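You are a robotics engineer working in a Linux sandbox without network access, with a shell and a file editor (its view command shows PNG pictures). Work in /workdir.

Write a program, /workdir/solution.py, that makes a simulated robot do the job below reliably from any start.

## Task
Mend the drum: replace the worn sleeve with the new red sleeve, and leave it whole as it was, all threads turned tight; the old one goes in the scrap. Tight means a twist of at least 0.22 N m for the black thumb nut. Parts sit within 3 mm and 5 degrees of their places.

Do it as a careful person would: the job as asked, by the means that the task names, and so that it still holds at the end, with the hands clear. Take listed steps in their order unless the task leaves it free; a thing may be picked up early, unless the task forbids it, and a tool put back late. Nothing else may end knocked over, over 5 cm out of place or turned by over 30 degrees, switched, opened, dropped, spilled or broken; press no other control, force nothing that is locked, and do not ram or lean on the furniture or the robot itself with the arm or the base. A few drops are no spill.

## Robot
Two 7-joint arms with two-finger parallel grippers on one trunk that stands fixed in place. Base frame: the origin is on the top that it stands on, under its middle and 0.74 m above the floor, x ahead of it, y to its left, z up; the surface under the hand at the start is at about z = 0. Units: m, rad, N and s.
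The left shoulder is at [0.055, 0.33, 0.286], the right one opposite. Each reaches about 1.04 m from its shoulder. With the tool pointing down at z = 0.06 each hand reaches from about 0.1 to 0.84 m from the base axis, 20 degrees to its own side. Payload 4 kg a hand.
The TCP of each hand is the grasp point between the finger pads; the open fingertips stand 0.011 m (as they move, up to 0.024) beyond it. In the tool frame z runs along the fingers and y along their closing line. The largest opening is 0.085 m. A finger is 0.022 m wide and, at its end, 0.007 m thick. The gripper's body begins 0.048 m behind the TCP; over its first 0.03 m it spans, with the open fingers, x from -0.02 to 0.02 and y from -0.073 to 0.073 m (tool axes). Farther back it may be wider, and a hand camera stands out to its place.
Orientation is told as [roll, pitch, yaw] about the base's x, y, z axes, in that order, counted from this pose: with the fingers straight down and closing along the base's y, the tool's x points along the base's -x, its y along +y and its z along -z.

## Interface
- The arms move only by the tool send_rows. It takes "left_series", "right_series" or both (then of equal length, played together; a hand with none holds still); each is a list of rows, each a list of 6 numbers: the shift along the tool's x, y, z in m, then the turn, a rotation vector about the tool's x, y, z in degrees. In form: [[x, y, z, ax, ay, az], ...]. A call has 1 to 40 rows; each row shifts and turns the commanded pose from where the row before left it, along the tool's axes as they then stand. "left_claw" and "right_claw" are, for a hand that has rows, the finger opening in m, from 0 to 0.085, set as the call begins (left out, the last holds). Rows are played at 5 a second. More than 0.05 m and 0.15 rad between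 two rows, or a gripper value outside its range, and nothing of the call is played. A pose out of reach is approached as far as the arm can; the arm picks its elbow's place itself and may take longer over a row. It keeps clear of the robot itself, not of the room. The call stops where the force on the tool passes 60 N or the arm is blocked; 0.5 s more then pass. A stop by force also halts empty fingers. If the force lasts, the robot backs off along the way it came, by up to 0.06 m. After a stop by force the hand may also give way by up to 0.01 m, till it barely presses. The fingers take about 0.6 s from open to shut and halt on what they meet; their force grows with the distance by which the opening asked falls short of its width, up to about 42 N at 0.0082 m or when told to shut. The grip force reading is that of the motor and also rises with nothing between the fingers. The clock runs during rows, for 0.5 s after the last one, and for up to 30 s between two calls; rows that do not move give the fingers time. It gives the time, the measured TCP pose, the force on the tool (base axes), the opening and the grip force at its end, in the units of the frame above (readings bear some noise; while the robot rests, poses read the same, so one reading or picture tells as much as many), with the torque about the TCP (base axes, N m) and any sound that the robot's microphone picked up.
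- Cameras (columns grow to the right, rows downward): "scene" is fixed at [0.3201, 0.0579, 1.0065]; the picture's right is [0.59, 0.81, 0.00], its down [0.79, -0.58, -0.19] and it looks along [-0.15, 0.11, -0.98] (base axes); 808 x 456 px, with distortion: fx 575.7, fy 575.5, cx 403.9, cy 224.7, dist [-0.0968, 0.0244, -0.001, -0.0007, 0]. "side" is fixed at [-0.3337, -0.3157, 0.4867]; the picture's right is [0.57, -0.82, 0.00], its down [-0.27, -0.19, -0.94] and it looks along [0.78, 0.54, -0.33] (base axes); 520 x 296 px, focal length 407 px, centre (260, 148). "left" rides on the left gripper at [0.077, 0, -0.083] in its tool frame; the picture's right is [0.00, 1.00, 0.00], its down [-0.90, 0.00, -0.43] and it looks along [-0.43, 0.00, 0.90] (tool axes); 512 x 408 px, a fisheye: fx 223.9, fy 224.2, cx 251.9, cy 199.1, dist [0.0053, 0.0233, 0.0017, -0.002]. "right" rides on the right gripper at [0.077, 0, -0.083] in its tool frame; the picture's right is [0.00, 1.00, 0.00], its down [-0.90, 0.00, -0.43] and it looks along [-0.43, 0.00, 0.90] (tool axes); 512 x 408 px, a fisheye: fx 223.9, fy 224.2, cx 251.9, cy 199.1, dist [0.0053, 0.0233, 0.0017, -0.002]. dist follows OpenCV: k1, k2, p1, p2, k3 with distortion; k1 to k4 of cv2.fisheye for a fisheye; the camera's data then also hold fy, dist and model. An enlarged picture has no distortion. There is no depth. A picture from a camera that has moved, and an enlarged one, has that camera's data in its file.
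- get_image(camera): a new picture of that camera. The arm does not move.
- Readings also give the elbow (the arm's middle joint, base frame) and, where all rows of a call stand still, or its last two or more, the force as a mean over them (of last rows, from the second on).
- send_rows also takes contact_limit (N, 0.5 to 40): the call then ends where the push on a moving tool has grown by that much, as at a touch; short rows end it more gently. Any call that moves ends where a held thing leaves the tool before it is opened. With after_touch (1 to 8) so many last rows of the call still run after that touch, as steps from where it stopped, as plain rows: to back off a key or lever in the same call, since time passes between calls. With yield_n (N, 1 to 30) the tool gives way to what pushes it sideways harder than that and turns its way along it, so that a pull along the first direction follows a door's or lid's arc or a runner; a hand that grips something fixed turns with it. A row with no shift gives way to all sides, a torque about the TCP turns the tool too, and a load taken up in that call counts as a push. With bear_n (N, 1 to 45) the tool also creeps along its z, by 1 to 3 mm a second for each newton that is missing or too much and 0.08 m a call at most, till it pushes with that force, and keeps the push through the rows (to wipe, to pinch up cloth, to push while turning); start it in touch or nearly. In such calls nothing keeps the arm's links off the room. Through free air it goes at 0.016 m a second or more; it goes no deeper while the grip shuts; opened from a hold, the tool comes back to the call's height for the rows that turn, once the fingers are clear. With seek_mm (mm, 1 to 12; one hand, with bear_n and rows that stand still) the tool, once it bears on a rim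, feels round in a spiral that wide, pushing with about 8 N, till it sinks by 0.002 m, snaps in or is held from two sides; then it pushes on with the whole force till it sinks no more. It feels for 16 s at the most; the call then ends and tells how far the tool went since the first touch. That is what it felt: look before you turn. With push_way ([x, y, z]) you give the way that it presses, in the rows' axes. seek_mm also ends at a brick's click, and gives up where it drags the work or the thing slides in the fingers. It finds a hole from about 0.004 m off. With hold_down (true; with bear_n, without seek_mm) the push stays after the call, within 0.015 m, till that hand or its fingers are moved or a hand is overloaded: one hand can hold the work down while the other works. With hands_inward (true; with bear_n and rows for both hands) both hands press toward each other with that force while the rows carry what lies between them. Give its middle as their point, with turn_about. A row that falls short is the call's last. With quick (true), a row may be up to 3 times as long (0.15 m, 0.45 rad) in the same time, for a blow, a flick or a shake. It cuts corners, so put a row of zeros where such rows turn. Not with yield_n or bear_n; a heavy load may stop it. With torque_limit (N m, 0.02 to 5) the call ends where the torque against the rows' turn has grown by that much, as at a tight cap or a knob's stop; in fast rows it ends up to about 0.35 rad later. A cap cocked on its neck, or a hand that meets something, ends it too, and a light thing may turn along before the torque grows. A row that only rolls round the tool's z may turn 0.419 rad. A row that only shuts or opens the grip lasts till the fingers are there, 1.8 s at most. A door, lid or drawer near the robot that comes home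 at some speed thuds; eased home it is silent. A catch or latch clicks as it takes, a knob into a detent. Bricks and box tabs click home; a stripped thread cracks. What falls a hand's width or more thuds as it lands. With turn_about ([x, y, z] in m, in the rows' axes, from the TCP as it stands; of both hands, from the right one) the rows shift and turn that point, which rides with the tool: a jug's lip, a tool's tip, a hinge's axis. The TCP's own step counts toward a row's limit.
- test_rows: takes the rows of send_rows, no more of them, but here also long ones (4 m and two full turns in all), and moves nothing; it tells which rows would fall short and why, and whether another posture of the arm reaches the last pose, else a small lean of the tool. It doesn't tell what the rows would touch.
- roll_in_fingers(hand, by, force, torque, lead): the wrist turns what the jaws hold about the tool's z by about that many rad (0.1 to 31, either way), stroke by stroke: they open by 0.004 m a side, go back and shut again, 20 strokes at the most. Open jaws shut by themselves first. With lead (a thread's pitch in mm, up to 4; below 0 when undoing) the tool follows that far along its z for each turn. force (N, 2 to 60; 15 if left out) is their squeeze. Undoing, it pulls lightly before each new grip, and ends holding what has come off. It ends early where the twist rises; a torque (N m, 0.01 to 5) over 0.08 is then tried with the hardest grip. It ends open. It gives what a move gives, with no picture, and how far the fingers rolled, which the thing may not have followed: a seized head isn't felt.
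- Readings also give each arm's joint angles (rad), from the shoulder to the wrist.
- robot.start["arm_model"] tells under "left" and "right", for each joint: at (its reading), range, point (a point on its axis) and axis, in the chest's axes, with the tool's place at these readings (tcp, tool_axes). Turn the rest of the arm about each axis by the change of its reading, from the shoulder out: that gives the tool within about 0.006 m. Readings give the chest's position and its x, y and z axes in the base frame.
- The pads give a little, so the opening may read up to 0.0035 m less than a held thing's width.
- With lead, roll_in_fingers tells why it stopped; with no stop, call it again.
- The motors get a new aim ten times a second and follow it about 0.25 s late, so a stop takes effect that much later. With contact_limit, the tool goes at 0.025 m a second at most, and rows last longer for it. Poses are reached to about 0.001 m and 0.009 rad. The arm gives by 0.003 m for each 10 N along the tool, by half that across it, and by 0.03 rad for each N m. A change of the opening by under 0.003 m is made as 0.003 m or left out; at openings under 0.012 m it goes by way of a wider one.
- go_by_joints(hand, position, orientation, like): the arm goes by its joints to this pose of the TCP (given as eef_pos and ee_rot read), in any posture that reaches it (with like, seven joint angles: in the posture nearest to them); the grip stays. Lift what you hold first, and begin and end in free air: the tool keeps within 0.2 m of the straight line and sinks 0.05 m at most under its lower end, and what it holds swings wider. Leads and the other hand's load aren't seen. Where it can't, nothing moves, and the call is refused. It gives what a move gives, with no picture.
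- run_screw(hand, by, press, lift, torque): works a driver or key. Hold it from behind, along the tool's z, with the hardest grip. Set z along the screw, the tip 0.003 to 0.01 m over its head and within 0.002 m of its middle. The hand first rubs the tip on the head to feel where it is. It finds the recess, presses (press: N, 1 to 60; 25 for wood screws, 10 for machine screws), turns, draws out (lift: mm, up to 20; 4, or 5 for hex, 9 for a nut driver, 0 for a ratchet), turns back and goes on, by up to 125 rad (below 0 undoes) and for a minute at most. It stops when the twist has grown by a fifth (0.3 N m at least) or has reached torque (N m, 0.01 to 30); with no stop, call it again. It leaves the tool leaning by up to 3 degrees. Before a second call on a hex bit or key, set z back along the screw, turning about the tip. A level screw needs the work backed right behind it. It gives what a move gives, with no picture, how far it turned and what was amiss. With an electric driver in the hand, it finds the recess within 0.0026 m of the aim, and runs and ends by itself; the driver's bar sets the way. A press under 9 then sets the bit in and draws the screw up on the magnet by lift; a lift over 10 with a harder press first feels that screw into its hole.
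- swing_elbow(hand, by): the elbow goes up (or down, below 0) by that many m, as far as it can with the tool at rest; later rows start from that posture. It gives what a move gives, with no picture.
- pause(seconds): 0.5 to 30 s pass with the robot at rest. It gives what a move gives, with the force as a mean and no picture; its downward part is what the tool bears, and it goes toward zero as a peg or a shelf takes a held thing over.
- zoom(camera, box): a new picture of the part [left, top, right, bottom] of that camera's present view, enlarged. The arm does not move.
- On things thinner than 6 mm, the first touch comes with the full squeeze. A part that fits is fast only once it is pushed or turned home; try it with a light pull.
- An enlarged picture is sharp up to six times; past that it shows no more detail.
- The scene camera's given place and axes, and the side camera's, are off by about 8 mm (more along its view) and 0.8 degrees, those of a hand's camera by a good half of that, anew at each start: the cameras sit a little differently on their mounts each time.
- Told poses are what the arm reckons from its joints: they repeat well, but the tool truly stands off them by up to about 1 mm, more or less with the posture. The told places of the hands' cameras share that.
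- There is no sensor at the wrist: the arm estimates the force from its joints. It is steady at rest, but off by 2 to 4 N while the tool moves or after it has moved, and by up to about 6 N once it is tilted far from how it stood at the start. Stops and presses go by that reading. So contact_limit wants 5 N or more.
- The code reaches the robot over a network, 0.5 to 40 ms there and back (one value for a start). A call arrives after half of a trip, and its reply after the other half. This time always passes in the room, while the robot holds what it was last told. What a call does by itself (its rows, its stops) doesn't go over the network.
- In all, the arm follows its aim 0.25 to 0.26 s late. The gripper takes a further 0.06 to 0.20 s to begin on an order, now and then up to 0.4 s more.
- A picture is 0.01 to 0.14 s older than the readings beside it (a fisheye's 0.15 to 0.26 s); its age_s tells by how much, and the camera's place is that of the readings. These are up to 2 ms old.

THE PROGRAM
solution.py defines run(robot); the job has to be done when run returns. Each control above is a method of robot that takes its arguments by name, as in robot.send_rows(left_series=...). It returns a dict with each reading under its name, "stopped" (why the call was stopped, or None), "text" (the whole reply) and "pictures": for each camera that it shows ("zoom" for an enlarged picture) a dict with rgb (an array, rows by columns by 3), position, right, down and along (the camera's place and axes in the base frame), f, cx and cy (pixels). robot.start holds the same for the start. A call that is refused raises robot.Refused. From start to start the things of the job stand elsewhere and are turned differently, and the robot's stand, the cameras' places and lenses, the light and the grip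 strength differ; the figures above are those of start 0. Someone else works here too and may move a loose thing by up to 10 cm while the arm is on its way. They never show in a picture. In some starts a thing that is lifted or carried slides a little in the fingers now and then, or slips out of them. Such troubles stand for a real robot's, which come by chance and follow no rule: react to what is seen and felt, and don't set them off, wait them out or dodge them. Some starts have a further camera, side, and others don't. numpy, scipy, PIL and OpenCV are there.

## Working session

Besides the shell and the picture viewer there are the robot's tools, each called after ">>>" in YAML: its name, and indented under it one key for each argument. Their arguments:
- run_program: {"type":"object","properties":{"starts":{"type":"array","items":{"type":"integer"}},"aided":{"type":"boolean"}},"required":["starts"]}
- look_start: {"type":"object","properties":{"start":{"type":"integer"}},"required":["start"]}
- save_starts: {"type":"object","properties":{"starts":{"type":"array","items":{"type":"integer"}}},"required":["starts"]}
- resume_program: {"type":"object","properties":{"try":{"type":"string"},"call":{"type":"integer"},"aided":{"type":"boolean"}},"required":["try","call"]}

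Start 0 reads:
time: 0.0
left_eef_pos: [0.2778, 0.3657, 0.3862]
left_ee_rot: [0.0, 0.002, 0.001]
left_force: [0.0, 0.0, 0.0]
left_ft_torque: [0.0, 0.0, 0.0]
left_grip_width: 0.0852
left_grasp_force: 0.1
left_joint angles: [-1.607, -0.452, -0.806, 1.775, -0.321, 1.684, -2.327]
left_elbow: [0.0599, 0.142, 0.662]
right_eef_pos: [0.375, 0.0331, 0.3509]
right_ee_rot: [0.0, 0.0, 0.002]
right_force: [0.0, 0.0, 0.0]
right_ft_torque: [0.0, 0.0, 0.0]
right_grip_width: 0.0852
right_grasp_force: 0.0
right_joint angles: [0.848, 0.407, -0.01, 1.201, 0.005, 1.532, 2.285]
right_elbow: [0.174, -0.209, 0.672]
chest position: [-0.0, 0.0001, 0.2858]
chest axes: [[1.0, 0.0, 0.0], [0.0, 1.0, 0.0], [0.0, 0.0, 1.0]]
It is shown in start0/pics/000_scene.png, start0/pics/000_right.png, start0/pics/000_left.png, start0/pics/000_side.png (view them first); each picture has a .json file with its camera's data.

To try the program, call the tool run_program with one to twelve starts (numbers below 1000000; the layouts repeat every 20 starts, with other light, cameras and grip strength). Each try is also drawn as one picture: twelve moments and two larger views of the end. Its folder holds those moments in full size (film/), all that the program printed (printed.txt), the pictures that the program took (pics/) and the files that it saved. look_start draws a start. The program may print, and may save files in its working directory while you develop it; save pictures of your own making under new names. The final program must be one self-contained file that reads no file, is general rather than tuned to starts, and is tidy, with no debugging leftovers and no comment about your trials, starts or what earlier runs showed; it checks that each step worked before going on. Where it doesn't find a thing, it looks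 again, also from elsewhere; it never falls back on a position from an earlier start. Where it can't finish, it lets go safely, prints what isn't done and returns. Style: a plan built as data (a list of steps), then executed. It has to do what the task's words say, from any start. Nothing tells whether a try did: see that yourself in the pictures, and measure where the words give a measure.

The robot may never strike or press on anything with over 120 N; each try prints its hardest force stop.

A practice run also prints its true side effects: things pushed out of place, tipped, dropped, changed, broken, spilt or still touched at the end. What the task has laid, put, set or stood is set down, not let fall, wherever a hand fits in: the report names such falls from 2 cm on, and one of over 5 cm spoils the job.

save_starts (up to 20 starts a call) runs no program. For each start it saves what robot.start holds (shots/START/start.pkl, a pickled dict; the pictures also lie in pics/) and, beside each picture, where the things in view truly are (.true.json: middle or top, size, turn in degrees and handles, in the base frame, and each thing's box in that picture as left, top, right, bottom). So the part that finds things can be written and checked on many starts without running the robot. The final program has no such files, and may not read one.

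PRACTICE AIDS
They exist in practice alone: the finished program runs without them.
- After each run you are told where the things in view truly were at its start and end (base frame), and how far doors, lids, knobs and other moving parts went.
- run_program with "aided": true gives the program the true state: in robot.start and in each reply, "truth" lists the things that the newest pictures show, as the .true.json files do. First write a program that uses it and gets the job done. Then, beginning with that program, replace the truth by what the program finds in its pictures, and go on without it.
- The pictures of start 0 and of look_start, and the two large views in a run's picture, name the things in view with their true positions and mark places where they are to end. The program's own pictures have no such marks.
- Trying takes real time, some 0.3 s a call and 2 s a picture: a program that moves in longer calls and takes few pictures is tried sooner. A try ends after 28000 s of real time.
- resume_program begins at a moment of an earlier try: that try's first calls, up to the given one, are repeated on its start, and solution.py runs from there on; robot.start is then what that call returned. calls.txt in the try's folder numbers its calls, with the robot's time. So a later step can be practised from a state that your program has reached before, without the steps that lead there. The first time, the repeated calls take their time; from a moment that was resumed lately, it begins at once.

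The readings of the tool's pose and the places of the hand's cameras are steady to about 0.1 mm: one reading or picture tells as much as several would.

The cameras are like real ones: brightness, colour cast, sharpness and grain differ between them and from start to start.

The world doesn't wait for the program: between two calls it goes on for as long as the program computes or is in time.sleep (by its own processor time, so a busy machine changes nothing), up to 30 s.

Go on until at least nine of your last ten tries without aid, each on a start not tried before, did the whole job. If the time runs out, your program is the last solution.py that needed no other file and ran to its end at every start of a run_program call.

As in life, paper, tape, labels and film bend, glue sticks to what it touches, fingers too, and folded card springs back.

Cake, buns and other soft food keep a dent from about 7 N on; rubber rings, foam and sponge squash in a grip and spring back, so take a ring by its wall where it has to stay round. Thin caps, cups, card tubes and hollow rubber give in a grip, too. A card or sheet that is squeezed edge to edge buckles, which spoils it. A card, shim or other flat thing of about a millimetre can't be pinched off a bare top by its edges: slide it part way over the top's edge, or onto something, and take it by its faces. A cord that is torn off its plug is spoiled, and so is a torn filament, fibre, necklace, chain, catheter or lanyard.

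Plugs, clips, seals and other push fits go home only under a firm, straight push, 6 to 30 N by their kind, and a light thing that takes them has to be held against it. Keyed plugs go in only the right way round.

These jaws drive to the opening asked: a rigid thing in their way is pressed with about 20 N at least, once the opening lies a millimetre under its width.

```bash
cd /workdir; ls -laR . | head -50; cat start0/pics/*.json; nproc; free -g; python3 --version; pip list 2>/dev/null
```

```text
.:
total 16
drwxr-xr-x  4 agent agent 4096 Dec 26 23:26 .
drwxr-xr-x 22 root  root  4096 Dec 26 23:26 ..
drwxr-xr-x  2 agent agent 4096 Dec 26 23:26 pics
drwxr-xr-x  3 agent agent 4096 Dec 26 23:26 start0

./pics:
total 8
drwxr-xr-x 2 agent agent 4096 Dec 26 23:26 .
drwxr-xr-x 4 agent agent 4096 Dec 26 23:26 ..

./start0:
total 12
drwxr-xr-x 3 agent agent 4096 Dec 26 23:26 .
drwxr-xr-x 4 agent agent 4096 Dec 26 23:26 ..
drwxr-xr-x 2 agent agent 4096 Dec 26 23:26 pics

./start0/pics:
total 1280
drwxr-xr-x 2 agent agent   4096 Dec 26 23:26 .
drwxr-xr-x 3 agent agent   4096 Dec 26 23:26 ..
-rw-r--r-- 1 agent agent    270 Jan  1  1970 000_left.json
-rw-r--r-- 1 agent agent 327440 Jan  1  1970 000_left.png
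-rw-r--r-- 1 agent agent    268 Jan  1  1970 000_right.json
-rw-r--r-- 1 agent agent 289544 Jan  1  1970 000_right.png
-rw-r--r-- 1 agent agent    275 Jan  1  1970 000_scene.json
-rw-r--r-- 1 agent agent 444001 Jan  1  1970 000_scene.png
-rw-r--r-- 1 agent agent    200 Jan  1  1970 000_side.json
-rw-r--r-- 1 agent agent 220170 Jan  1  1970 000_side.png
{"position": [0.2009, 0.3659, 0.4698], "right": [-0.0013, 1.0, 0.0013], "down": [0.9028, 0.0007, 0.4302], "along": [0.4302, 0.0017, -0.9028], "f": 223.9, "cx": 251.9, "cy": 199.1, "fy": 224.2, "dist": [0.0053, 0.0233, 0.0017, -0.002], "model": "fisheye", "age_s": 0.167}{"position": [0.2979, 0.0339, 0.4344], "right": [-0.0012, 1.0, 0.001], "down": [0.9018, 0.0007, 0.4321], "along": [0.432, 0.0014, -0.9018], "f": 223.9, "cx": 251.9, "cy": 199.1, "fy": 224.2, "dist": [0.0053, 0.0233, 0.0017, -0.002], "model": "fisheye", "age_s": 0.184}{"position": [0.3201, 0.0579, 1.0065], "right": [0.5933, 0.805, 0.0], "down": [0.7904, -0.5826, -0.1894], "along": [-0.1525, 0.1124, -0.9819], "f": 575.7, "cx": 403.9, "cy": 224.7, "fy": 575.5, "dist": [-0.0968, 0.0244, -0.001, -0.0007, 0], "model": "radial", "age_s": 0.094}{"position": [-0.3337, -0.3157, 0.4867], "right": [0.5681, -0.8229, 0.0], "down": [-0.2744, -0.1894, -0.9428], "along": [0.7759, 0.5356, -0.3334], "f": 406.6, "cx": 260.0, "cy": 148.0, "age_s": 0.094}2
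               total        used        free      shared  buff/cache   available
Mem:               3           0           3           0           0           3
Swap:              0           0           0
Python 3.13.15
```

View /workdir/start0/pics/000_scene.png

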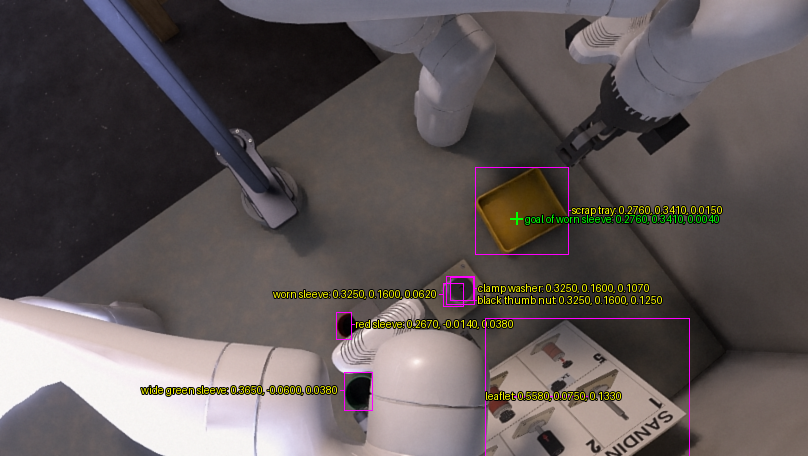

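View /workdir/start0/pics/000_right.png

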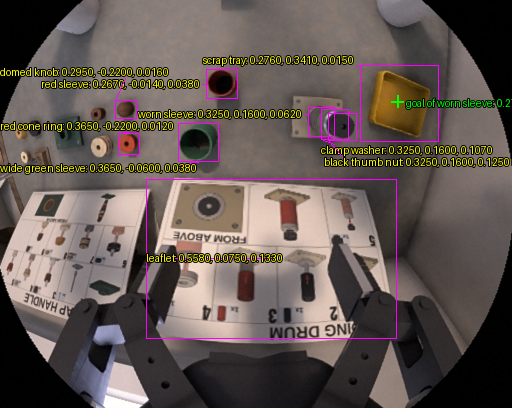

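View /workdir/start0/pics/000_left.png

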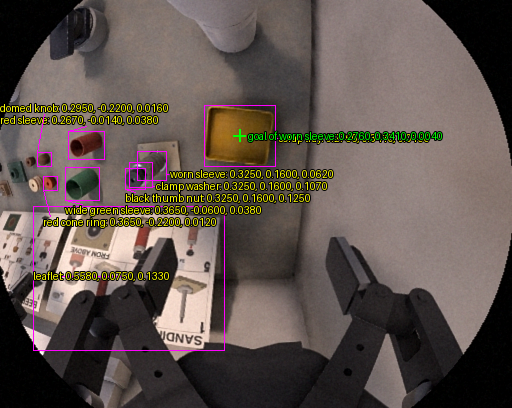

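View /workdir/start0/pics/000_side.png

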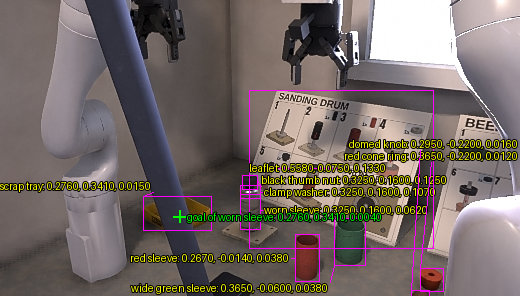

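>>> save_starts:
  starts: [0,1,2,3,4,5,6,7,8,9,10,11,12,13,14,15,16,17,18,19]

```text
shots/0: start.pkl, pics/000_scene.true.json, pics/000_right.true.json, pics/000_left.true.json, pics/000_side.true.json
shots/1: start.pkl, pics/000_scene.true.json, pics/000_right.true.json, pics/000_left.true.json, pics/000_side.true.json
shots/2: start.pkl, pics/000_scene.true.json, pics/000_right.true.json, pics/000_left.true.json, pics/000_side.true.json
shots/3: start.pkl, pics/000_scene.true.json, pics/000_right.true.json, pics/000_left.true.json, pics/000_side.true.json
shots/4: start.pkl, pics/000_scene.true.json, pics/000_right.true.json, pics/000_left.true.json, pics/000_side.true.json
shots/5: start.pkl, pics/000_scene.true.json, pics/000_right.true.json, pics/000_left.true.json, pics/000_side.true.json
shots/6: start.pkl, pics/000_scene.true.json, pics/000_right.true.json, pics/000_left.true.json, pics/000_side.true.json
shots/7: start.pkl, pics/000_scene.true.json, pics/000_right.true.json, pics/000_left.true.json, pics/000_side.true.json
shots/8: start.pkl, pics/000_scene.true.json, pics/000_right.true.json, pics/000_left.true.json, pics/000_side.true.json
shots/9: start.pkl, pics/000_scene.true.json, pics/000_right.true.json, pics/000_left.true.json, pics/000_side.true.json
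shots/10: start.pkl, pics/000_scene.true.json, pics/000_right.true.json, pics/000_left.true.json, pics/000_side.true.json
shots/11: start.pkl, pics/000_scene.true.json, pics/000_right.true.json, pics/000_left.true.json, pics/000_side.true.json
shots/12: start.pkl, pics/000_scene.true.json, pics/000_right.true.json, pics/000_left.true.json, pics/000_side.true.json
shots/13: start.pkl, pics/000_scene.true.json, pics/000_right.true.json, pics/000_left.true.json, pics/000_side.true.json
shots/14: start.pkl, pics/000_scene.true.json, pics/000_right.true.json, pics/000_left.true.json, pics/000_side.true.json
shots/15: start.pkl, pics/000_scene.true.json, pics/000_right.true.json, pics/000_left.true.json, pics/000_side.true.json
shots/16: start.pkl, pics/000_scene.true.json, pics/000_right.true.json, pics/000_left.true.json, pics/000_side.true.json
shots/17: start.pkl, pics/000_scene.true.json, pics/000_right.true.json, pics/000_left.true.json, pics/000_side.true.json
shots/18: start.pkl, pics/000_scene.true.json, pics/000_right.true.json, pics/000_left.true.json, pics/000_side.true.json
shots/19: start.pkl, pics/000_scene.true.json, pics/000_right.true.json, pics/000_left.true.json, pics/000_side.true.json
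```

```bash
cd /workdir; ls -R shots/0; cat shots/0/pics/000_right.true.json; echo; python3 -c "
import pickle
s=pickle.load(open('shots/0/start.pkl','rb'))
for k,v in s.items():
    if k=='pictures':
        for c,p in v.items(): print(c,{a:(b.shape if a=='rgb' else b) for a,b in p.items()})
    else: print(k,repr(v))
"; python3 -c "import cv2, scipy, numpy, PIL; print(cv2.__version__, scipy.__version__, numpy.__version__, PIL.__version__)"; python3 -c "import matplotlib; print(matplotlib.__version__)"
```

```text
shots/0:
pics
start.pkl

shots/0/pics:
000_left.json
000_left.png
000_left.true.json
000_right.json
000_right.png
000_right.true.json
000_scene.json
000_scene.png
000_scene.true.json
000_side.json
000_side.png
000_side.true.json
{"time_s": 0.0, "things": [{"name": "red sleeve", "centre": [0.267, -0.014, 0.038], "size": [0.043, 0.043, 0.075], "yaw": -16.0, "tilt": 0, "foot_top_z": [0.0, 0.075], "box": [206, 69, 237, 98]}, {"name": "clamp washer", "centre": [0.325, 0.16, 0.107], "size": [0.043, 0.043, 0.014], "yaw": -90.0, "tilt": 0, "foot_top_z": [0.1, 0.114], "box": [321, 109, 348, 139]}, {"name": "black thumb nut", "centre": [0.325, 0.16, 0.125], "size": [0.034, 0.034, 0.023], "yaw": -90.0, "tilt": 0, "foot_top_z": [0.114, 0.137], "box": [328, 113, 356, 140]}, {"name": "worn sleeve", "centre": [0.325, 0.16, 0.062], "size": [0.043, 0.043, 0.075], "yaw": -90.0, "tilt": 0, "foot_top_z": [0.024, 0.099], "box": [308, 107, 334, 136]}, {"name": "scrap", "top": [0.276, 0.341, 0.004], "size": [0.12, 0.1], "yaw": -98.0}, {"name": "leaflet", "centre": [0.558, 0.075, 0.133], "size": [0.42, 0.193, 0.265], "yaw": -94.0, "tilt": 0, "foot_top_z": [0.0, 0.265], "box": [146, 179, 396, 338]}, {"name": "wide green sleeve", "centre": [0.365, -0.06, 0.038], "size": [0.056, 0.056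, 0.075], "yaw": 90.0, "tilt": 0, "foot_top_z": [0.0, 0.075], "box": [178, 123, 218, 161]}, {"name": "scrap tray", "centre": [0.276, 0.341, 0.015], "size": [0.13, 0.11, 0.03], "yaw": -98.0, "tilt": 0, "foot_top_z": [0.0, 0.03], "box": [360, 65, 438, 141]}, {"name": "red cone ring", "centre": [0.365, -0.22, 0.012], "size": [0.039, 0.039, 0.024], "yaw": -90.0, "tilt": 0, "foot_top_z": [0.0, 0.024], "box": [118, 133, 139, 154]}, {"name": "domed knob", "centre": [0.295, -0.22, 0.016], "size": [0.032, 0.032, 0.032], "yaw": 90.0, "tilt": 0, "foot_top_z": [0.0, 0.032], "box": [115, 100, 136, 118]}]}
stopped None
text 'time: 0.0\nleft_eef_pos: [0.2778, 0.3657, 0.3862]\nleft_ee_rot: [0.0, 0.002, 0.001]\nleft_force: [0.0, 0.0, 0.0]\nleft_ft_torque: [0.0, 0.0, 0.0]\nleft_grip_width: 0.0852\nleft_grasp_force: 0.1\nleft_joint angles: [-1.607, -0.452, -0.806, 1.775, -0.321, 1.684, -2.327]\nleft_elbow: [0.0599, 0.142, 0.662]\nright_eef_pos: [0.375, 0.0331, 0.3509]\nright_ee_rot: [0.0, 0.0, 0.002]\nright_force: [0.0, 0.0, 0.0]\nright_ft_torque: [0.0, 0.0, 0.0]\nright_grip_width: 0.0852\nright_grasp_force: 0.0\nright_joint angles: [0.848, 0.407, -0.01, 1.201, 0.005, 1.532, 2.285]\nright_elbow: [0.174, -0.209, 0.672]\nchest position: [-0.0, 0.0001, 0.2858]\nchest axes: [[1.0, 0.0, 0.0], [0.0, 1.0, 0.0], [0.0, 0.0, 1.0]]'
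time 0.0
left_eef_pos [0.2778, 0.3657, 0.3862]
left_ee_rot [0.0, 0.002, 0.001]
left_force [0.0, 0.0, 0.0]
left_ft_torque [0.0, 0.0, 0.0]
left_grip_width 0.0852
left_grasp_force 0.1
left_joint angles [-1.607, -0.452, -0.806, 1.775, -0.321, 1.684, -2.327]
left_elbow [0.0599, 0.142, 0.662]
right_eef_pos [0.375, 0.0331, 0.3509]
right_ee_rot [0.0, 0.0, 0.002]
right_force [0.0, 0.0, 0.0]
right_ft_torque [0.0, 0.0, 0.0]
right_grip_width 0.0852
right_grasp_force 0.0
right_joint angles [0.848, 0.407, -0.01, 1.201, 0.005, 1.532, 2.285]
right_elbow [0.174, -0.209, 0.672]
chest position [-0.0, 0.0001, 0.2858]
chest axes [[1.0, 0.0, 0.0], [0.0, 1.0, 0.0], [0.0, 0.0, 1.0]]
scene {'position': array([0.3201, 0.0579, 1.0065]), 'right': array([0.5933, 0.805 , 0.    ]), 'down': array([ 0.7904, -0.5826, -0.1894]), 'along': array([-0.1525,  0.1124, -0.9819]), 'f': 575.7, 'cx': 403.9, 'cy': 224.7, 'fy': 575.5, 'dist': array([-0.0968,  0.0244, -0.001 , -0.0007,  0.    ]), 'model': 'radial', 'age_s': 0.094, 'rgb': (456, 808, 3)}
right {'position': array([0.2979, 0.0339, 0.4344]), 'right': array([-0.0012,  1.    ,  0.001 ]), 'down': array([9.018e-01, 7.000e-04, 4.321e-01]), 'along': array([ 0.432 ,  0.0014, -0.9018]), 'f': 223.9, 'cx': 251.9, 'cy': 199.1, 'fy': 224.2, 'dist': array([ 0.0053,  0.0233,  0.0017, -0.002 ]), 'model': 'fisheye', 'age_s': 0.184, 'rgb': (408, 512, 3)}
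left {'position': array([0.2009, 0.3659, 0.4698]), 'right': array([-0.0013,  1.    ,  0.0013]), 'down': array([9.028e-01, 7.000e-04, 4.302e-01]), 'along': array([ 0.4302,  0.0017, -0.9028]), 'f': 223.9, 'cx': 251.9, 'cy': 199.1, 'fy': 224.2, 'dist': array([ 0.0053,  0.0233,  0.0017, -0.002 ]), 'model': 'fisheye', 'age_s': 0.167, 'rgb': (408, 512, 3)}
side {'position': array([-0.3337, -0.3157,  0.4867]), 'right': array([ 0.5681, -0.8229,  0.    ]), 'down': array([-0.2744, -0.1894, -0.9428]), 'along': array([ 0.7759,  0.5356, -0.3334]), 'f': 406.6, 'cx': 260.0, 'cy': 148.0, 'age_s': 0.094, 'rgb': (296, 520, 3)}
arm_model {'left': {'at': [-1.60762, -0.45152, -0.80582, 1.77587, -0.32132, 1.68424, -2.326], 'range': [[-3.05433, 3.05433], [-2.19911, 2.19911], [-3.05433, 3.05433], [0.03491, 2.53073], [-3.05433, 3.05433], [-2.04204, 2.04204], [-3.05433, 3.05433]], 'point': [[0.06, 0.33, -0.1283], [0.0546, 0.3298, 0.0], [0.0516, 0.2378, 0.1893], [0.0596, 0.1422, 0.3766], [0.2059, 0.2892, 0.3981], [0.2781, 0.3658, 0.41], [0.278, 0.3657, 0.2426]], 'axis': [[0.0, 0.0, -1.0], [-0.9993, -0.0369, 0.0], [0.0161, -0.436, 0.8998], [-0.716, 0.6231, 0.3147], [0.68, 0.7245, 0.1126], [-0.7292, 0.6843, 0.0009], [-0.0011, 0.0002, -1.0]], 'slides': [False, False, False, False, False, False, False], 'tcp': [0.2778, 0.3657, 0.1005], 'tool_axes': [[-1.0, -0.0015, 0.0011], [-0.0015, 1.0, 0.0002], [-0.0011, 0.0002, -1.0]]}, 'right': {'at': [0.84771, 0.40666, -0.0103, 1.20166, 0.00489, 1.53292, 2.28551], 'range': [[-3.05433, 3.05433], [-2.19911, 2.19911], [-3.05433, 3.05433], [0.03491, 2.53073], [-3.05433, 3.05433], [-2.04204, 2.04204], [-3.05433, 3.05433]], 'point': [[0.06, -0.33, -0.1283], [0.064, -0.3336, 0.0], [0.1239, -0.2754, 0.1933], [0.1741, -0.2088, 0.3865], [0.3056, -0.0472, 0.3787], [0.3748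, 0.033, 0.3748], [0.3748, 0.0331, 0.2073]], 'axis': [[0.0, 0.0, 1.0], [-0.7497, 0.6617, 0.0], [-0.2617, -0.2965, -0.9185], [-0.7559, 0.6546, 0.0041], [-0.6541, -0.7555, 0.0374], [-0.7561, 0.6545, -0.0007], [-0.0008, 0.0002, 1.0]], 'slides': [False, False, False, False, False, False, False], 'tcp': [0.3749, 0.033, 0.0653], 'tool_axes': [[-1.0, -0.0011, -0.0008], [-0.0011, 1.0, -0.0002], [0.0008, -0.0002, -1.0]]}}
4.12.0 1.16.1 2.3.5 12.3.0Traceback (most recent call last):
  File "<string>", line 1, in <module>
    import matplotlib; print(matplotlib.__version__)
    ^^^^^^^^^^^^^^^^^
ModuleNotFoundError: No module named 'matplotlib'
```

```bash
cd /workdir; python3 -c "
import json,glob,pickle
for s in range(20):
    th={}
    for f in glob.glob(f'shots/{s}/pics/*.true.json'):
        d=json.load(open(f))
        L=d if isinstance(d,list) else d.get('things',d)
        for t in L:
            th[t['name']]=t
    st=pickle.load(open(f'shots/{s}/start.pkl','rb'))
    print('---',s, list(st['pictures']), st['left_eef_pos'], st['right_eef_pos'])
    for n,t in sorted(th.items()):
        print('  ',n,{k:v for k,v in t.items() if k not in ('name','box')})
" | head -150
```

```text
--- 0 ['scene', 'right', 'left', 'side'] [0.2778, 0.3657, 0.3862] [0.375, 0.0331, 0.3509]
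   black thumb nut {'centre': [0.325, 0.16, 0.125], 'size': [0.034, 0.034, 0.023], 'yaw': -90.0, 'tilt': 0, 'foot_top_z': [0.114, 0.137]}
   clamp washer {'centre': [0.325, 0.16, 0.107], 'size': [0.043, 0.043, 0.014], 'yaw': -90.0, 'tilt': 0, 'foot_top_z': [0.1, 0.114]}
   domed knob {'centre': [0.295, -0.22, 0.016], 'size': [0.032, 0.032, 0.032], 'yaw': 90.0, 'tilt': 0, 'foot_top_z': [0.0, 0.032]}
   leaflet {'centre': [0.558, 0.075, 0.133], 'size': [0.42, 0.193, 0.265], 'yaw': -94.0, 'tilt': 0, 'foot_top_z': [0.0, 0.265]}
   red cone ring {'centre': [0.365, -0.22, 0.012], 'size': [0.039, 0.039, 0.024], 'yaw': -90.0, 'tilt': 0, 'foot_top_z': [0.0, 0.024]}
   red sleeve {'centre': [0.267, -0.014, 0.038], 'size': [0.043, 0.043, 0.075], 'yaw': -16.0, 'tilt': 0, 'foot_top_z': [0.0, 0.075]}
   scrap {'top': [0.276, 0.341, 0.004], 'size': [0.12, 0.1], 'yaw': -98.0}
   scrap tray {'centre': [0.276, 0.341, 0.015], 'size': [0.13, 0.11, 0.03], 'yaw': -98.0, 'tilt': 0, 'foot_top_z': [0.0, 0.03]}
   wide green sleeve {'centre': [0.365, -0.06, 0.038], 'size': [0.056, 0.056, 0.075], 'yaw': 90.0, 'tilt': 0, 'foot_top_z': [0.0, 0.075]}
   worn sleeve {'centre': [0.325, 0.16, 0.062], 'size': [0.043, 0.043, 0.075], 'yaw': -90.0, 'tilt': 0, 'foot_top_z': [0.024, 0.099]}
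--- 1 ['scene', 'right', 'left', 'side'] [0.3551, 0.2926, 0.3488] [0.3762, -0.0152, 0.3899]
   black thumb nut {'centre': [0.325, 0.11, 0.125], 'size': [0.034, 0.034, 0.023], 'yaw': -90.0, 'tilt': 0, 'foot_top_z': [0.114, 0.137]}
   clamp washer {'centre': [0.325, 0.11, 0.107], 'size': [0.043, 0.043, 0.014], 'yaw': -90.0, 'tilt': 0, 'foot_top_z': [0.1, 0.114]}
   leaflet {'centre': [0.566, 0.143, 0.133], 'size': [0.42, 0.193, 0.265], 'yaw': -87.0, 'tilt': 0, 'foot_top_z': [0.0, 0.265]}
   red sleeve {'centre': [0.306, -0.016, 0.038], 'size': [0.043, 0.043, 0.075], 'yaw': -146.0, 'tilt': 0, 'foot_top_z': [0.0, 0.075]}
   scrap {'top': [0.379, 0.298, 0.004], 'size': [0.12, 0.1], 'yaw': -91.0}
   scrap tray {'centre': [0.379, 0.298, 0.015], 'size': [0.13, 0.11, 0.03], 'yaw': -91.0, 'tilt': 0, 'foot_top_z': [0.0, 0.03]}
   wide green sleeve {'centre': [0.365, -0.11, 0.038], 'size': [0.056, 0.056, 0.075], 'yaw': 90.0, 'tilt': 0, 'foot_top_z': [0.0, 0.075]}
   worn sleeve {'centre': [0.325, 0.11, 0.062], 'size': [0.043, 0.043, 0.075], 'yaw': -90.0, 'tilt': 0, 'foot_top_z': [0.024, 0.099]}
--- 2 ['scene', 'right', 'left', 'side'] [0.3304, 0.32, 0.3185] [0.4597, -0.0146, 0.363]
   black thumb nut {'centre': [0.275, 0.11, 0.125], 'size': [0.034, 0.034, 0.023], 'yaw': -90.0, 'tilt': 0, 'foot_top_z': [0.114, 0.137]}
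   clamp washer {'centre': [0.275, 0.11, 0.107], 'size': [0.043, 0.043, 0.014], 'yaw': -90.0, 'tilt': 0, 'foot_top_z': [0.1, 0.114]}
   leaflet {'centre': [0.469, 0.046, 0.133], 'size': [0.42, 0.193, 0.265], 'yaw': -93.0, 'tilt': 0, 'foot_top_z': [0.0, 0.265]}
   red sleeve {'centre': [0.261, -0.033, 0.038], 'size': [0.043, 0.043, 0.075], 'yaw': 10.0, 'tilt': 0, 'foot_top_z': [0.0, 0.075]}
   scrap {'top': [0.194, 0.262, 0.004], 'size': [0.12, 0.1], 'yaw': -81.0}
   scrap tray {'centre': [0.194, 0.262, 0.015], 'size': [0.13, 0.11, 0.03], 'yaw': -81.0, 'tilt': 0, 'foot_top_z': [0.0, 0.03]}
   wide green sleeve {'centre': [0.315, -0.11, 0.038], 'size': [0.056, 0.056, 0.075], 'yaw': 90.0, 'tilt': 0, 'foot_top_z': [0.0, 0.075]}
   worn sleeve {'centre': [0.275, 0.11, 0.062], 'size': [0.043, 0.043, 0.075], 'yaw': -90.0, 'tilt': 0, 'foot_top_z': [0.024, 0.099]}
--- 3 ['scene', 'right', 'left', 'side'] [0.3579, 0.2893, 0.3909] [0.3728, -0.0472, 0.3286]
   black thumb nut {'centre': [0.375, 0.11, 0.125], 'size': [0.034, 0.034, 0.023], 'yaw': -90.0, 'tilt': 0, 'foot_top_z': [0.114, 0.137]}
   brown foot ring {'centre': [0.345, -0.34, 0.011], 'size': [0.029, 0.029, 0.022], 'yaw': -90.0, 'tilt': 0, 'foot_top_z': [0.0, 0.022]}
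   clamp washer {'centre': [0.375, 0.11, 0.107], 'size': [0.043, 0.043, 0.014], 'yaw': -90.0, 'tilt': 0, 'foot_top_z': [0.1, 0.114]}
   domed knob {'centre': [0.345, -0.27, 0.016], 'size': [0.032, 0.032, 0.032], 'yaw': 90.0, 'tilt': 0, 'foot_top_z': [0.0, 0.032]}
   label barrel {'centre': [0.415, -0.34, 0.015], 'size': [0.042, 0.042, 0.03], 'yaw': -90.0, 'tilt': 0, 'foot_top_z': [0.0, 0.03]}
   leaflet {'centre': [0.599, 0.048, 0.133], 'size': [0.42, 0.193, 0.265], 'yaw': -89.0, 'tilt': 0, 'foot_top_z': [0.0, 0.265]}
   red cone ring {'centre': [0.415, -0.27, 0.012], 'size': [0.039, 0.039, 0.024], 'yaw': -90.0, 'tilt': 0, 'foot_top_z': [0.0, 0.024]}
   red sleeve {'centre': [0.389, -0.017, 0.038], 'size': [0.043, 0.043, 0.075], 'yaw': -15.0, 'tilt': 0, 'foot_top_z': [0.0, 0.075]}
   scrap {'top': [0.303, 0.306, 0.004], 'size': [0.12, 0.1], 'yaw': -53.0}
   scrap tray {'centre': [0.303, 0.306, 0.015], 'size': [0.13, 0.11, 0.03], 'yaw': -53.0, 'tilt': 0, 'foot_top_z': [0.0, 0.03]}
   wide green sleeve {'centre': [0.415, -0.11, 0.038], 'size': [0.056, 0.056, 0.075], 'yaw': 90.0, 'tilt': 0, 'foot_top_z': [0.0, 0.075]}
   worn sleeve {'centre': [0.375, 0.11, 0.062], 'size': [0.043, 0.043, 0.075], 'yaw': -90.0, 'tilt': 0, 'foot_top_z': [0.024, 0.099]}
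--- 4 ['scene', 'right', 'left', 'side'] [0.3089, 0.3408, 0.4223] [0.3754, -0.024, 0.3158]
   black thumb nut {'centre': [0.325, 0.11, 0.125], 'size': [0.034, 0.034, 0.023], 'yaw': -90.0, 'tilt': 0, 'foot_top_z': [0.114, 0.137]}
   brown foot ring {'centre': [0.295, -0.34, 0.011], 'size': [0.029, 0.029, 0.022], 'yaw': -90.0, 'tilt': 0, 'foot_top_z': [0.0, 0.022]}
   clamp washer {'centre': [0.325, 0.11, 0.107], 'size': [0.043, 0.043, 0.014], 'yaw': -90.0, 'tilt': 0, 'foot_top_z': [0.1, 0.114]}
   domed knob {'centre': [0.295, -0.27, 0.016], 'size': [0.032, 0.032, 0.032], 'yaw': 90.0, 'tilt': 0, 'foot_top_z': [0.0, 0.032]}
   label barrel {'centre': [0.365, -0.34, 0.015], 'size': [0.042, 0.042, 0.03], 'yaw': -90.0, 'tilt': 0, 'foot_top_z': [0.0, 0.03]}
   leaflet {'centre': [0.568, 0.13, 0.133], 'size': [0.42, 0.193, 0.265], 'yaw': -92.0, 'tilt': 0, 'foot_top_z': [0.0, 0.265]}
   red cone ring {'centre': [0.365, -0.27, 0.012], 'size': [0.039, 0.039, 0.024], 'yaw': -90.0, 'tilt': 0, 'foot_top_z': [0.0, 0.024]}
   red sleeve {'centre': [0.339, -0.034, 0.038], 'size': [0.043, 0.043, 0.075], 'yaw': 134.0, 'tilt': 0, 'foot_top_z': [0.0, 0.075]}
   scrap {'top': [0.242, 0.279, 0.004], 'size': [0.12, 0.1], 'yaw': -54.0}
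   scrap tray {'centre': [0.242, 0.279, 0.015], 'size': [0.13, 0.11, 0.03], 'yaw': -54.0, 'tilt': 0, 'foot_top_z': [0.0, 0.03]}
   wide green sleeve {'centre': [0.365, -0.11, 0.038], 'size': [0.056, 0.056, 0.075], 'yaw': 90.0, 'tilt': 0, 'foot_top_z': [0.0, 0.075]}
   worn sleeve {'centre': [0.325, 0.11, 0.062], 'size': [0.043, 0.043, 0.075], 'yaw': -90.0, 'tilt': 0, 'foot_top_z': [0.024, 0.099]}
--- 5 ['scene', 'right', 'left', 'side'] [0.3399, 0.3095, 0.3967] [0.46, 0.0079, 0.3597]
   black thumb nut {'centre': [0.375, 0.16, 0.125], 'size': [0.034, 0.034, 0.023], 'yaw': -90.0, 'tilt': 0, 'foot_top_z': [0.114, 0.137]}
   clamp washer {'centre': [0.375, 0.16, 0.107], 'size': [0.043, 0.043, 0.014], 'yaw': -90.0, 'tilt': 0, 'foot_top_z': [0.1, 0.114]}
   domed knob {'centre': [0.345, -0.22, 0.016], 'size': [0.032, 0.032, 0.032], 'yaw': 90.0, 'tilt': 0, 'foot_top_z': [0.0, 0.032]}
   leaflet {'centre': [0.572, 0.075, 0.133], 'size': [0.42, 0.193, 0.265], 'yaw': -90.0, 'tilt': 0, 'foot_top_z': [0.0, 0.265]}
   red cone ring {'centre': [0.415, -0.22, 0.012], 'size': [0.039, 0.039, 0.024], 'yaw': -90.0, 'tilt': 0, 'foot_top_z': [0.0, 0.024]}
   red sleeve {'centre': [0.324, -0.038, 0.038], 'size': [0.043, 0.043, 0.075], 'yaw': 106.0, 'tilt': 0, 'foot_top_z': [0.0, 0.075]}
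   scrap {'top': [0.382, 0.339, 0.004], 'size': [0.12, 0.1], 'yaw': -71.0}
   scrap tray {'centre': [0.382, 0.339, 0.015], 'size': [0.13, 0.11, 0.03], 'yaw': -71.0, 'tilt': 0, 'foot_top_z': [0.0, 0.03]}
   wide green sleeve {'centre': [0.415, -0.06, 0.038], 'size': [0.056, 0.056, 0.075], 'yaw': 90.0, 'tilt': 0, 'foot_top_z': [0.0, 0.075]}
   worn sleeve {'centre': [0.375, 0.16, 0.062], 'size': [0.043, 0.043, 0.075], 'yaw': -90.0, 'tilt': 0, 'foot_top_z': [0.024, 0.099]}
--- 6 ['scene', 'right', 'left', 'side'] [0.3351, 0.3139, 0.4115] [0.4578, -0.0475, 0.3685]
   black thumb nut {'centre': [0.375, 0.11, 0.125], 'size': [0.034, 0.034, 0.023], 'yaw': -90.0, 'tilt': 0, 'foot_top_z': [0.114, 0.137]}
   clamp washer {'centre': [0.375, 0.11, 0.107], 'size': [0.043, 0.043, 0.014], 'yaw': -90.0, 'tilt': 0, 'foot_top_z': [0.1, 0.114]}
   domed knob {'centre': [0.345, -0.27, 0.016], 'size': [0.032, 0.032, 0.032], 'yaw': 90.0, 'tilt': 0, 'foot_top_z': [0.0, 0.032]}
   leaflet {'centre': [0.573, 0.015, 0.133], 'size': [0.42, 0.193, 0.265], 'yaw': -89.0, 'tilt': 0, 'foot_top_z': [0.0, 0.265]}
   red cone ring {'centre': [0.415, -0.27, 0.012], 'size': [0.039, 0.039, 0.024], 'yaw': -90.0, 'tilt': 0, 'foot_top_z': [0.0, 0.024]}
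   red sleeve {'centre': [0.257, 0.042, 0.038], 'size': [0.043, 0.043, 0.075], 'yaw': 23.0, 'tilt': 0, 'foot_top_z': [0.0, 0.075]}
   scrap {'top': [0.317, 0.258, 0.004], 'size': [0.12, 0.1], 'yaw': -78.0}
   scrap tray {'centre': [0.317, 0.258, 0.015], 'size': [0.13, 0.11, 0.03], 'yaw': -78.0, 'tilt': 0, 'foot_top_z': [0.0, 0.03]}
   wide green sleeve {'centre': [0.415, -0.11, 0.038], 'size': [0.056, 0.056, 0.075], 'yaw': 90.0, 'tilt': 0, 'foot_top_z': [0.0, 0.075]}
   worn sleeve {'centre': [0.375, 0.11, 0.062], 'size': [0.043, 0.043, 0.075], 'yaw': -90.0, 'tilt': 0, 'foot_top_z': [0.024, 0.099]}
--- 7 ['scene', 'right', 'left', 'side'] [0.4061, 0.3613, 0.3899] [0.3747, -0.032, 0.409]
   black thumb nut {'centre': [0.325, 0.11, 0.125], 'size': [0.034, 0.034, 0.023], 'yaw': -90.0, 'tilt': 0, 'foot_top_z': [0.114, 0.137]}
   clamp washer {'centre': [0.325, 0.11, 0.107], 'size': [0.043, 0.043, 0.014], 'yaw': -90.0, 'tilt': 0, 'foot_top_z': [0.1, 0.114]}
   leaflet {'centre': [0.556, 0.037, 0.133], 'size': [0.42, 0.193, 0.265], 'yaw': -93.0, 'tilt': 0, 'foot_top_z': [0.0, 0.265]}
   red sleeve {'centre': [0.36, 0.003, 0.038], 'size': [0.043, 0.043, 0.075], 'yaw': -40.0, 'tilt': 0, 'foot_top_z': [0.0, 0.075]}
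   scrap {'top': [0.254, 0.247, 0.004], 'size': [0.12, 0.1], 'yaw': -89.0}
   scrap tray {'centre': [0.254, 0.247, 0.015], 'size': [0.13, 0.11, 0.03], 'yaw': -89.0, 'tilt': 0, 'foot_top_z': [0.0, 0.03]}
   wide green sleeve {'centre': [0.365, -0.11, 0.038], 'size': [0.056, 0.056, 0.075], 'yaw': 90.0, 'tilt': 0, 'foot_top_z': [0.0, 0.075]}
   worn sleeve {'centre': [0.325, 0.11, 0.062], 'size': [0.043, 0.043, 0.075], 'yaw': -90.0, 'tilt': 0, 'foot_top_z': [0.024, 0.099]}
--- 8 ['scene', 'right', 'left', 'side'] [0.2733, 0.3699, 0.3515] [0.3724, 0.0546, 0.3399]
   black thumb nut {'centre': [0.325, 0.11, 0.125], 'size': [0.034, 0.034, 0.023], 'yaw': -90.0, 'tilt': 0, 'foot_top_z': [0.114, 0.137]}
   clamp washer {'centre': [0.325, 0.11, 0.107], 'size': [0.043, 0.043, 0.014], 'yaw': -90.0, 'tilt': 0, 'foot_top_z': [0.1, 0.114]}
   leaflet {'centre': [0.575, 0.096, 0.133], 'size': [0.42, 0.193, 0.265], 'yaw': -89.0, 'tilt': 0, 'foot_top_z': [0.0, 0.265]}
   red sleeve {'centre': [0.245, 0.163, 0.038], 'size': [0.043, 0.043, 0.075], 'yaw': 160.0, 'tilt': 0, 'foot_top_z': [0.0, 0.075]}
   scrap {'top': [0.383, 0.285, 0.004], 'size': [0.12, 0.1], 'yaw': -78.0}
   scrap tray {'centre': [0.383, 0.285, 0.015], 'size': [0.13, 0.11, 0.03], 'yaw': -78.0, 'tilt': 0, 'foot_top_z': [0.0, 0.03]}
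   wide green sleeve {'centre': [0.365, -0.11, 0.038], 'size': [0.056, 0.056, 0.075], 'yaw': 90.0, 'tilt': 0, 'foot_top_z': [0.0, 0.075]}
   worn sleeve {'centre': [0.325, 0.11, 0.062], 'size': [0.043, 0.043, 0.075], 'yaw': -90.0, 'tilt': 0, 'foot_top_z': [0.024, 0.099]}
--- 9 ['scene', 'right', 'left', 'side'] [0.3247, 0.3258, 0.3431] [0.4554, -0.0637, 0.3828]
   black thumb nut {'centre': [0.375, 0.11, 0.125], 'size': [0.034, 0.034, 0.023], 'yaw': -90.0, 'tilt': 0, 'foot_top_z': [0.114, 0.137]}
   clamp washer {'centre': [0.375, 0.11, 0.107], 'size': [0.043, 0.043, 0.014], 'yaw': -90.0, 'tilt': 0, 'foot_top_z': [0.1, 0.114]}
   domed knob {'centre': [0.345, -0.27, 0.016], 'size': [0.032, 0.032, 0.032], 'yaw': 90.0, 'tilt': 0, 'foot_top_z': [0.0, 0.032]}
   leaflet {'centre': [0.62, 0.168, 0.133], 'size': [0.42, 0.193, 0.265], 'yaw': -87.0, 'tilt': 0, 'foot_top_z': [0.0, 0.265]}
   red cone ring {'centre': [0.415, -0.27, 0.012], 'size': [0.039, 0.039, 0.024], 'yaw': -90.0, 'tilt': 0, 'foot_top_z': [0.0, 0.024]}
   red sleeve {'centre': [0.241, -0.092, 0.038], 'size': [0.043, 0.043, 0.075], 'yaw': -67.0, 'tilt': 0, 'foot_top_z': [0.0, 0.075]}
   scrap {'top': [0.301, 0.288, 0.004], 'size': [0.12, 0.1], 'yaw': -75.0}
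   scrap tray {'centre': [0.301, 0.288, 0.015], 'size': [0.13, 0.11, 0.03], 'yaw': -75.0, 'tilt': 0, 'foot_top_z': [0.0, 0.03]}
   wide green sleeve {'centre': [0.415, -0.11, 0.038], 'size': [0.056, 0.056, 0.075], 'yaw': 90.0, 'tilt': 0, 'foot_top_z': [0.0, 0.075]}
   worn sleeve {'centre': [0.375, 0.11, 0.062], 'size': [0.043, 0.043, 0.075], 'yaw': -90.0, 'tilt': 0, 'foot_top_z': [0.024, 0.099]}
--- 10 ['scene', 'right', 'left', 'side'] [0.2933, 0.3547, 0.3467] [0.376, 0.0086, 0.292]
   black thumb nut {'centre': [0.375, 0.11, 0.125], 'size': [0.034, 0.034, 0.023], 'yaw': -90.0, 'tilt': 0, 'foot_top_z': [0.114, 0.137]}
   brown foot ring {'centre': [0.345, -0.34, 0.011], 'size': [0.029, 0.029, 0.022], 'yaw': -90.0, 'tilt': 0, 'foot_top_z': [0.0, 0.022]}
   clamp washer {'centre': [0.375, 0.11, 0.107], 'size': [0.043, 0.043, 0.014], 'yaw': -90.0, 'tilt': 0, 'foot_top_z': [0.1, 0.114]}
   domed knob {'centre': [0.345, -0.27, 0.016], 'size': [0.032, 0.032, 0.032], 'yaw': 90.0, 'tilt': 0, 'foot_top_z': [0.0, 0.032]}
   label barrel {'centre': [0.415, -0.34, 0.015], 'size': [0.042, 0.042, 0.03], 'yaw': -90.0, 'tilt': 0, 'foot_top_z': [0.0, 0.03]}
   leaflet {'centre': [0.587, 0.062, 0.133], 'size': [0.42, 0.193, 0.265], 'yaw': -87.0, 'tilt': 0, 'foot_top_z': [0.0, 0.265]}
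   red cone ring {'centre': [0.415, -0.27, 0.012], 'size': [0.039, 0.039, 0.024], 'yaw': -90.0, 'tilt': 0, 'foot_top_z': [0.0, 0.024]}
   red sleeve {'centre': [0.203, 0.09, 0.038], 'size': [0.043, 0.043, 0.075], 'yaw': -52.0, 'tilt': 0, 'foot_top_z': [0.0, 0.075]}
   scrap {'top': [0.355, 0.279, 0.004], 'size': [0.12, 0.1], 'yaw': -91.0}
   scrap tray {'centre': [0.355, 0.279, 0.015], 'size': [0.13, 0.11, 0.03], 'yaw': -91.0, 'tilt': 0, 'foot_top_z': [0.0, 0.03]}
   wide green sleeve {'centre': [0.415, -0.11, 0.038], 'size': [0.056, 0.056, 0.075], 'yaw': 90.0, 'tilt': 0, 'foot_top_z': [0.0, 0.075]}
   worn sleeve {'centre': [0.375, 0.11, 0.062], 'size': [0.043, 0.043, 0.075], 'yaw': -90.0, 'tilt': 0, 'foot_top_z': [0.024, 0.099]}
--- 11 ['scene', 'right', 'left', 'side'] [0.4536, 0.0743, 0.3548] [0.3234, -0.1921, 0.3939]
   black thumb nut {'centre': [0.202, -0.046, 0.125], 'size': [0.034, 0.034, 0.023], 'yaw': -135.0, 'tilt': 0, 'foot_top_z': [0.114, 0.137]}
   clamp washer {'centre': [0.202, -0.046, 0.107], 'size': [0.043, 0.043, 0.014], 'yaw': -135.0, 'tilt': 0, 'foot_top_z': [0.1, 0.114]}
   leaflet {'centre': [0.362, -0.216, 0.133], 'size': [0.42, 0.193, 0.265], 'yaw': -134.0, 'tilt': 0, 'foot_top_z': [0.0, 0.265]}
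   red sleeve {'centre': [0.222, -0.141, 0.038], 'size': [0.043, 0.043, 0.075], 'yaw': 99.0, 'tilt': 0, 'foot_top_z': [0.0, 0.075]}
   scrap {'top': [0.257, 0.12, 0.004], 'size': [0.12, 0.1], 'yaw': -103.0}
   scrap tray {'centre': [0.257, 0.12, 0.015], 'size': [0.13, 0.11, 0.03], 'yaw': -103.0, 'tilt': 0, 'foot_top_z': [0.0, 0.03]}
   wide green sleeve {'centre': [0.074, -0.23, 0.038], 'size': [0.056, 0.056, 0.075], 'yaw': 45.0, 'tilt': 0, 'foot_top_z': [0.0, 0.075]}
   worn sleeve {'centre': [0.202, -0.046, 0.062], 'size': [0.043, 0.043, 0.075], 'yaw': -135.0, 'tilt': 0, 'foot_top_z': [0.024, 0.099]}
--- 12 ['scene', 'right', 'left', 'side'] [0.4041, 0.3635, 0.3233] [0.3756, -0.0269, 0.2916]
   black thumb nut {'centre': [0.375, 0.11, 0.125], 'size': [0.034, 0.034, 0.023], 'yaw': -90.0, 'tilt': 0, 'foot_top_z': [0.114, 0.137]}
   brown foot ring {'centre': [0.345, -0.34, 0.011], 'size': [0.029, 0.029, 0.022], 'yaw': -90.0, 'tilt': 0, 'foot_top_z': [0.0, 0.022]}
   clamp washer {'centre': [0.375, 0.11, 0.107], 'size': [0.043, 0.043, 0.014], 'yaw': -90.0, 'tilt': 0, 'foot_top_z': [0.1, 0.114]}
   domed knob {'centre': [0.345, -0.27, 0.016], 'size': [0.032, 0.032, 0.032], 'yaw': 90.0, 'tilt': 0, 'foot_top_z': [0.0, 0.032]}
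   label barrel {'centre': [0.415, -0.34, 0.015], 'size': [0.042, 0.042, 0.03], 'yaw': -90.0, 'tilt': 0, 'foot_top_z': [0.0, 0.03]}
   leaflet {'centre': [0.575, 0.066, 0.133], 'size': [0.42, 0.193, 0.265], 'yaw': -91.0, 'tilt': 0, 'foot_top_z': [0.0, 0.265]}
   red cone ring {'centre': [0.415, -0.27, 0.012], 'size': [0.039, 0.039, 0.024], 'yaw': -90.0, 'tilt': 0, 'foot_top_z': [0.0, 0.024]}
   red sleeve {'centre': [0.175, 0.033, 0.038], 'size': [0.043, 0.043, 0.075], 'yaw': -15.0, 'tilt': 0, 'foot_top_z': [0.0, 0.075]}
   scrap {'top': [0.279, 0.233, 0.004], 'size': [0.12, 0.1], 'yaw': -72.0}
   scrap tray {'centre': [0.279, 0.233, 0.015], 'size': [0.13, 0.11, 0.03], 'yaw': -72.0, 'tilt': 0, 'foot_top_z': [0.0, 0.03]}
   wide green sleeve {'centre': [0.415, -0.11, 0.038], 'size': [0.056, 0.056, 0.075], 'yaw': 90.0, 'tilt': 0, 'foot_top_z': [0.0, 0.075]}
   worn sleeve {'centre': [0.375, 0.11, 0.062], 'size': [0.043, 0.043, 0.075], 'yaw': -90.0, 'tilt': 0, 'foot_top_z': [0.024, 0.099]}
--- 13 ['scene', 'right', 'left', 'side'] [0.3592, 0.1116, 0.3788] [0.3362, -0.1702, 0.4177]
   black thumb nut {'centre': [0.202, -0.046, 0.125], 'size': [0.034, 0.034, 0.023], 'yaw': -135.0, 'tilt': 0, 'foot_top_z': [0.114, 0.137]}
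   clamp washer {'centre': [0.202, -0.046, 0.107], 'size': [0.043, 0.043, 0.014], 'yaw': -135.0, 'tilt': 0, 'foot_top_z': [0.1, 0.114]}
   leaflet {'centre': [0.36, -0.134, 0.133], 'size': [0.42, 0.193, 0.265], 'yaw': -143.0, 'tilt': 0, 'foot_top_z': [0.0, 0.265]}
   red sleeve {'centre': [0.054, -0.112, 0.038], 'size': [0.043, 0.043, 0.075], 'yaw': -42.0, 'tilt': 0, 'foot_top_z': [0.0, 0.075]}
   scrap {'top': [0.251, 0.153, 0.004], 'size': [0.12, 0.1], 'yaw': -160.0}
   scrap tray {'centre': [0.251, 0.153, 0.015], 'size': [0.13, 0.11, 0.03], 'yaw': -160.0, 'tilt': 0, 'foot_top_z': [0.0, 0.03]}
   worn sleeve {'centre': [0.202, -0.046, 0.062], 'size': [0.043, 0.043, 0.075], 'yaw': -135.0, 'tilt': 0, 'foot_top_z': [0.024, 0.099]}
--- 14 ['scene', 'right', 'left', 'side'] [0.369, 0.0739, 0.4089] [0.3027, -0.2233, 0.4219]Exception ignored on flushing sys.stdout:
BrokenPipeError: [Errno 32] Broken pipe
```

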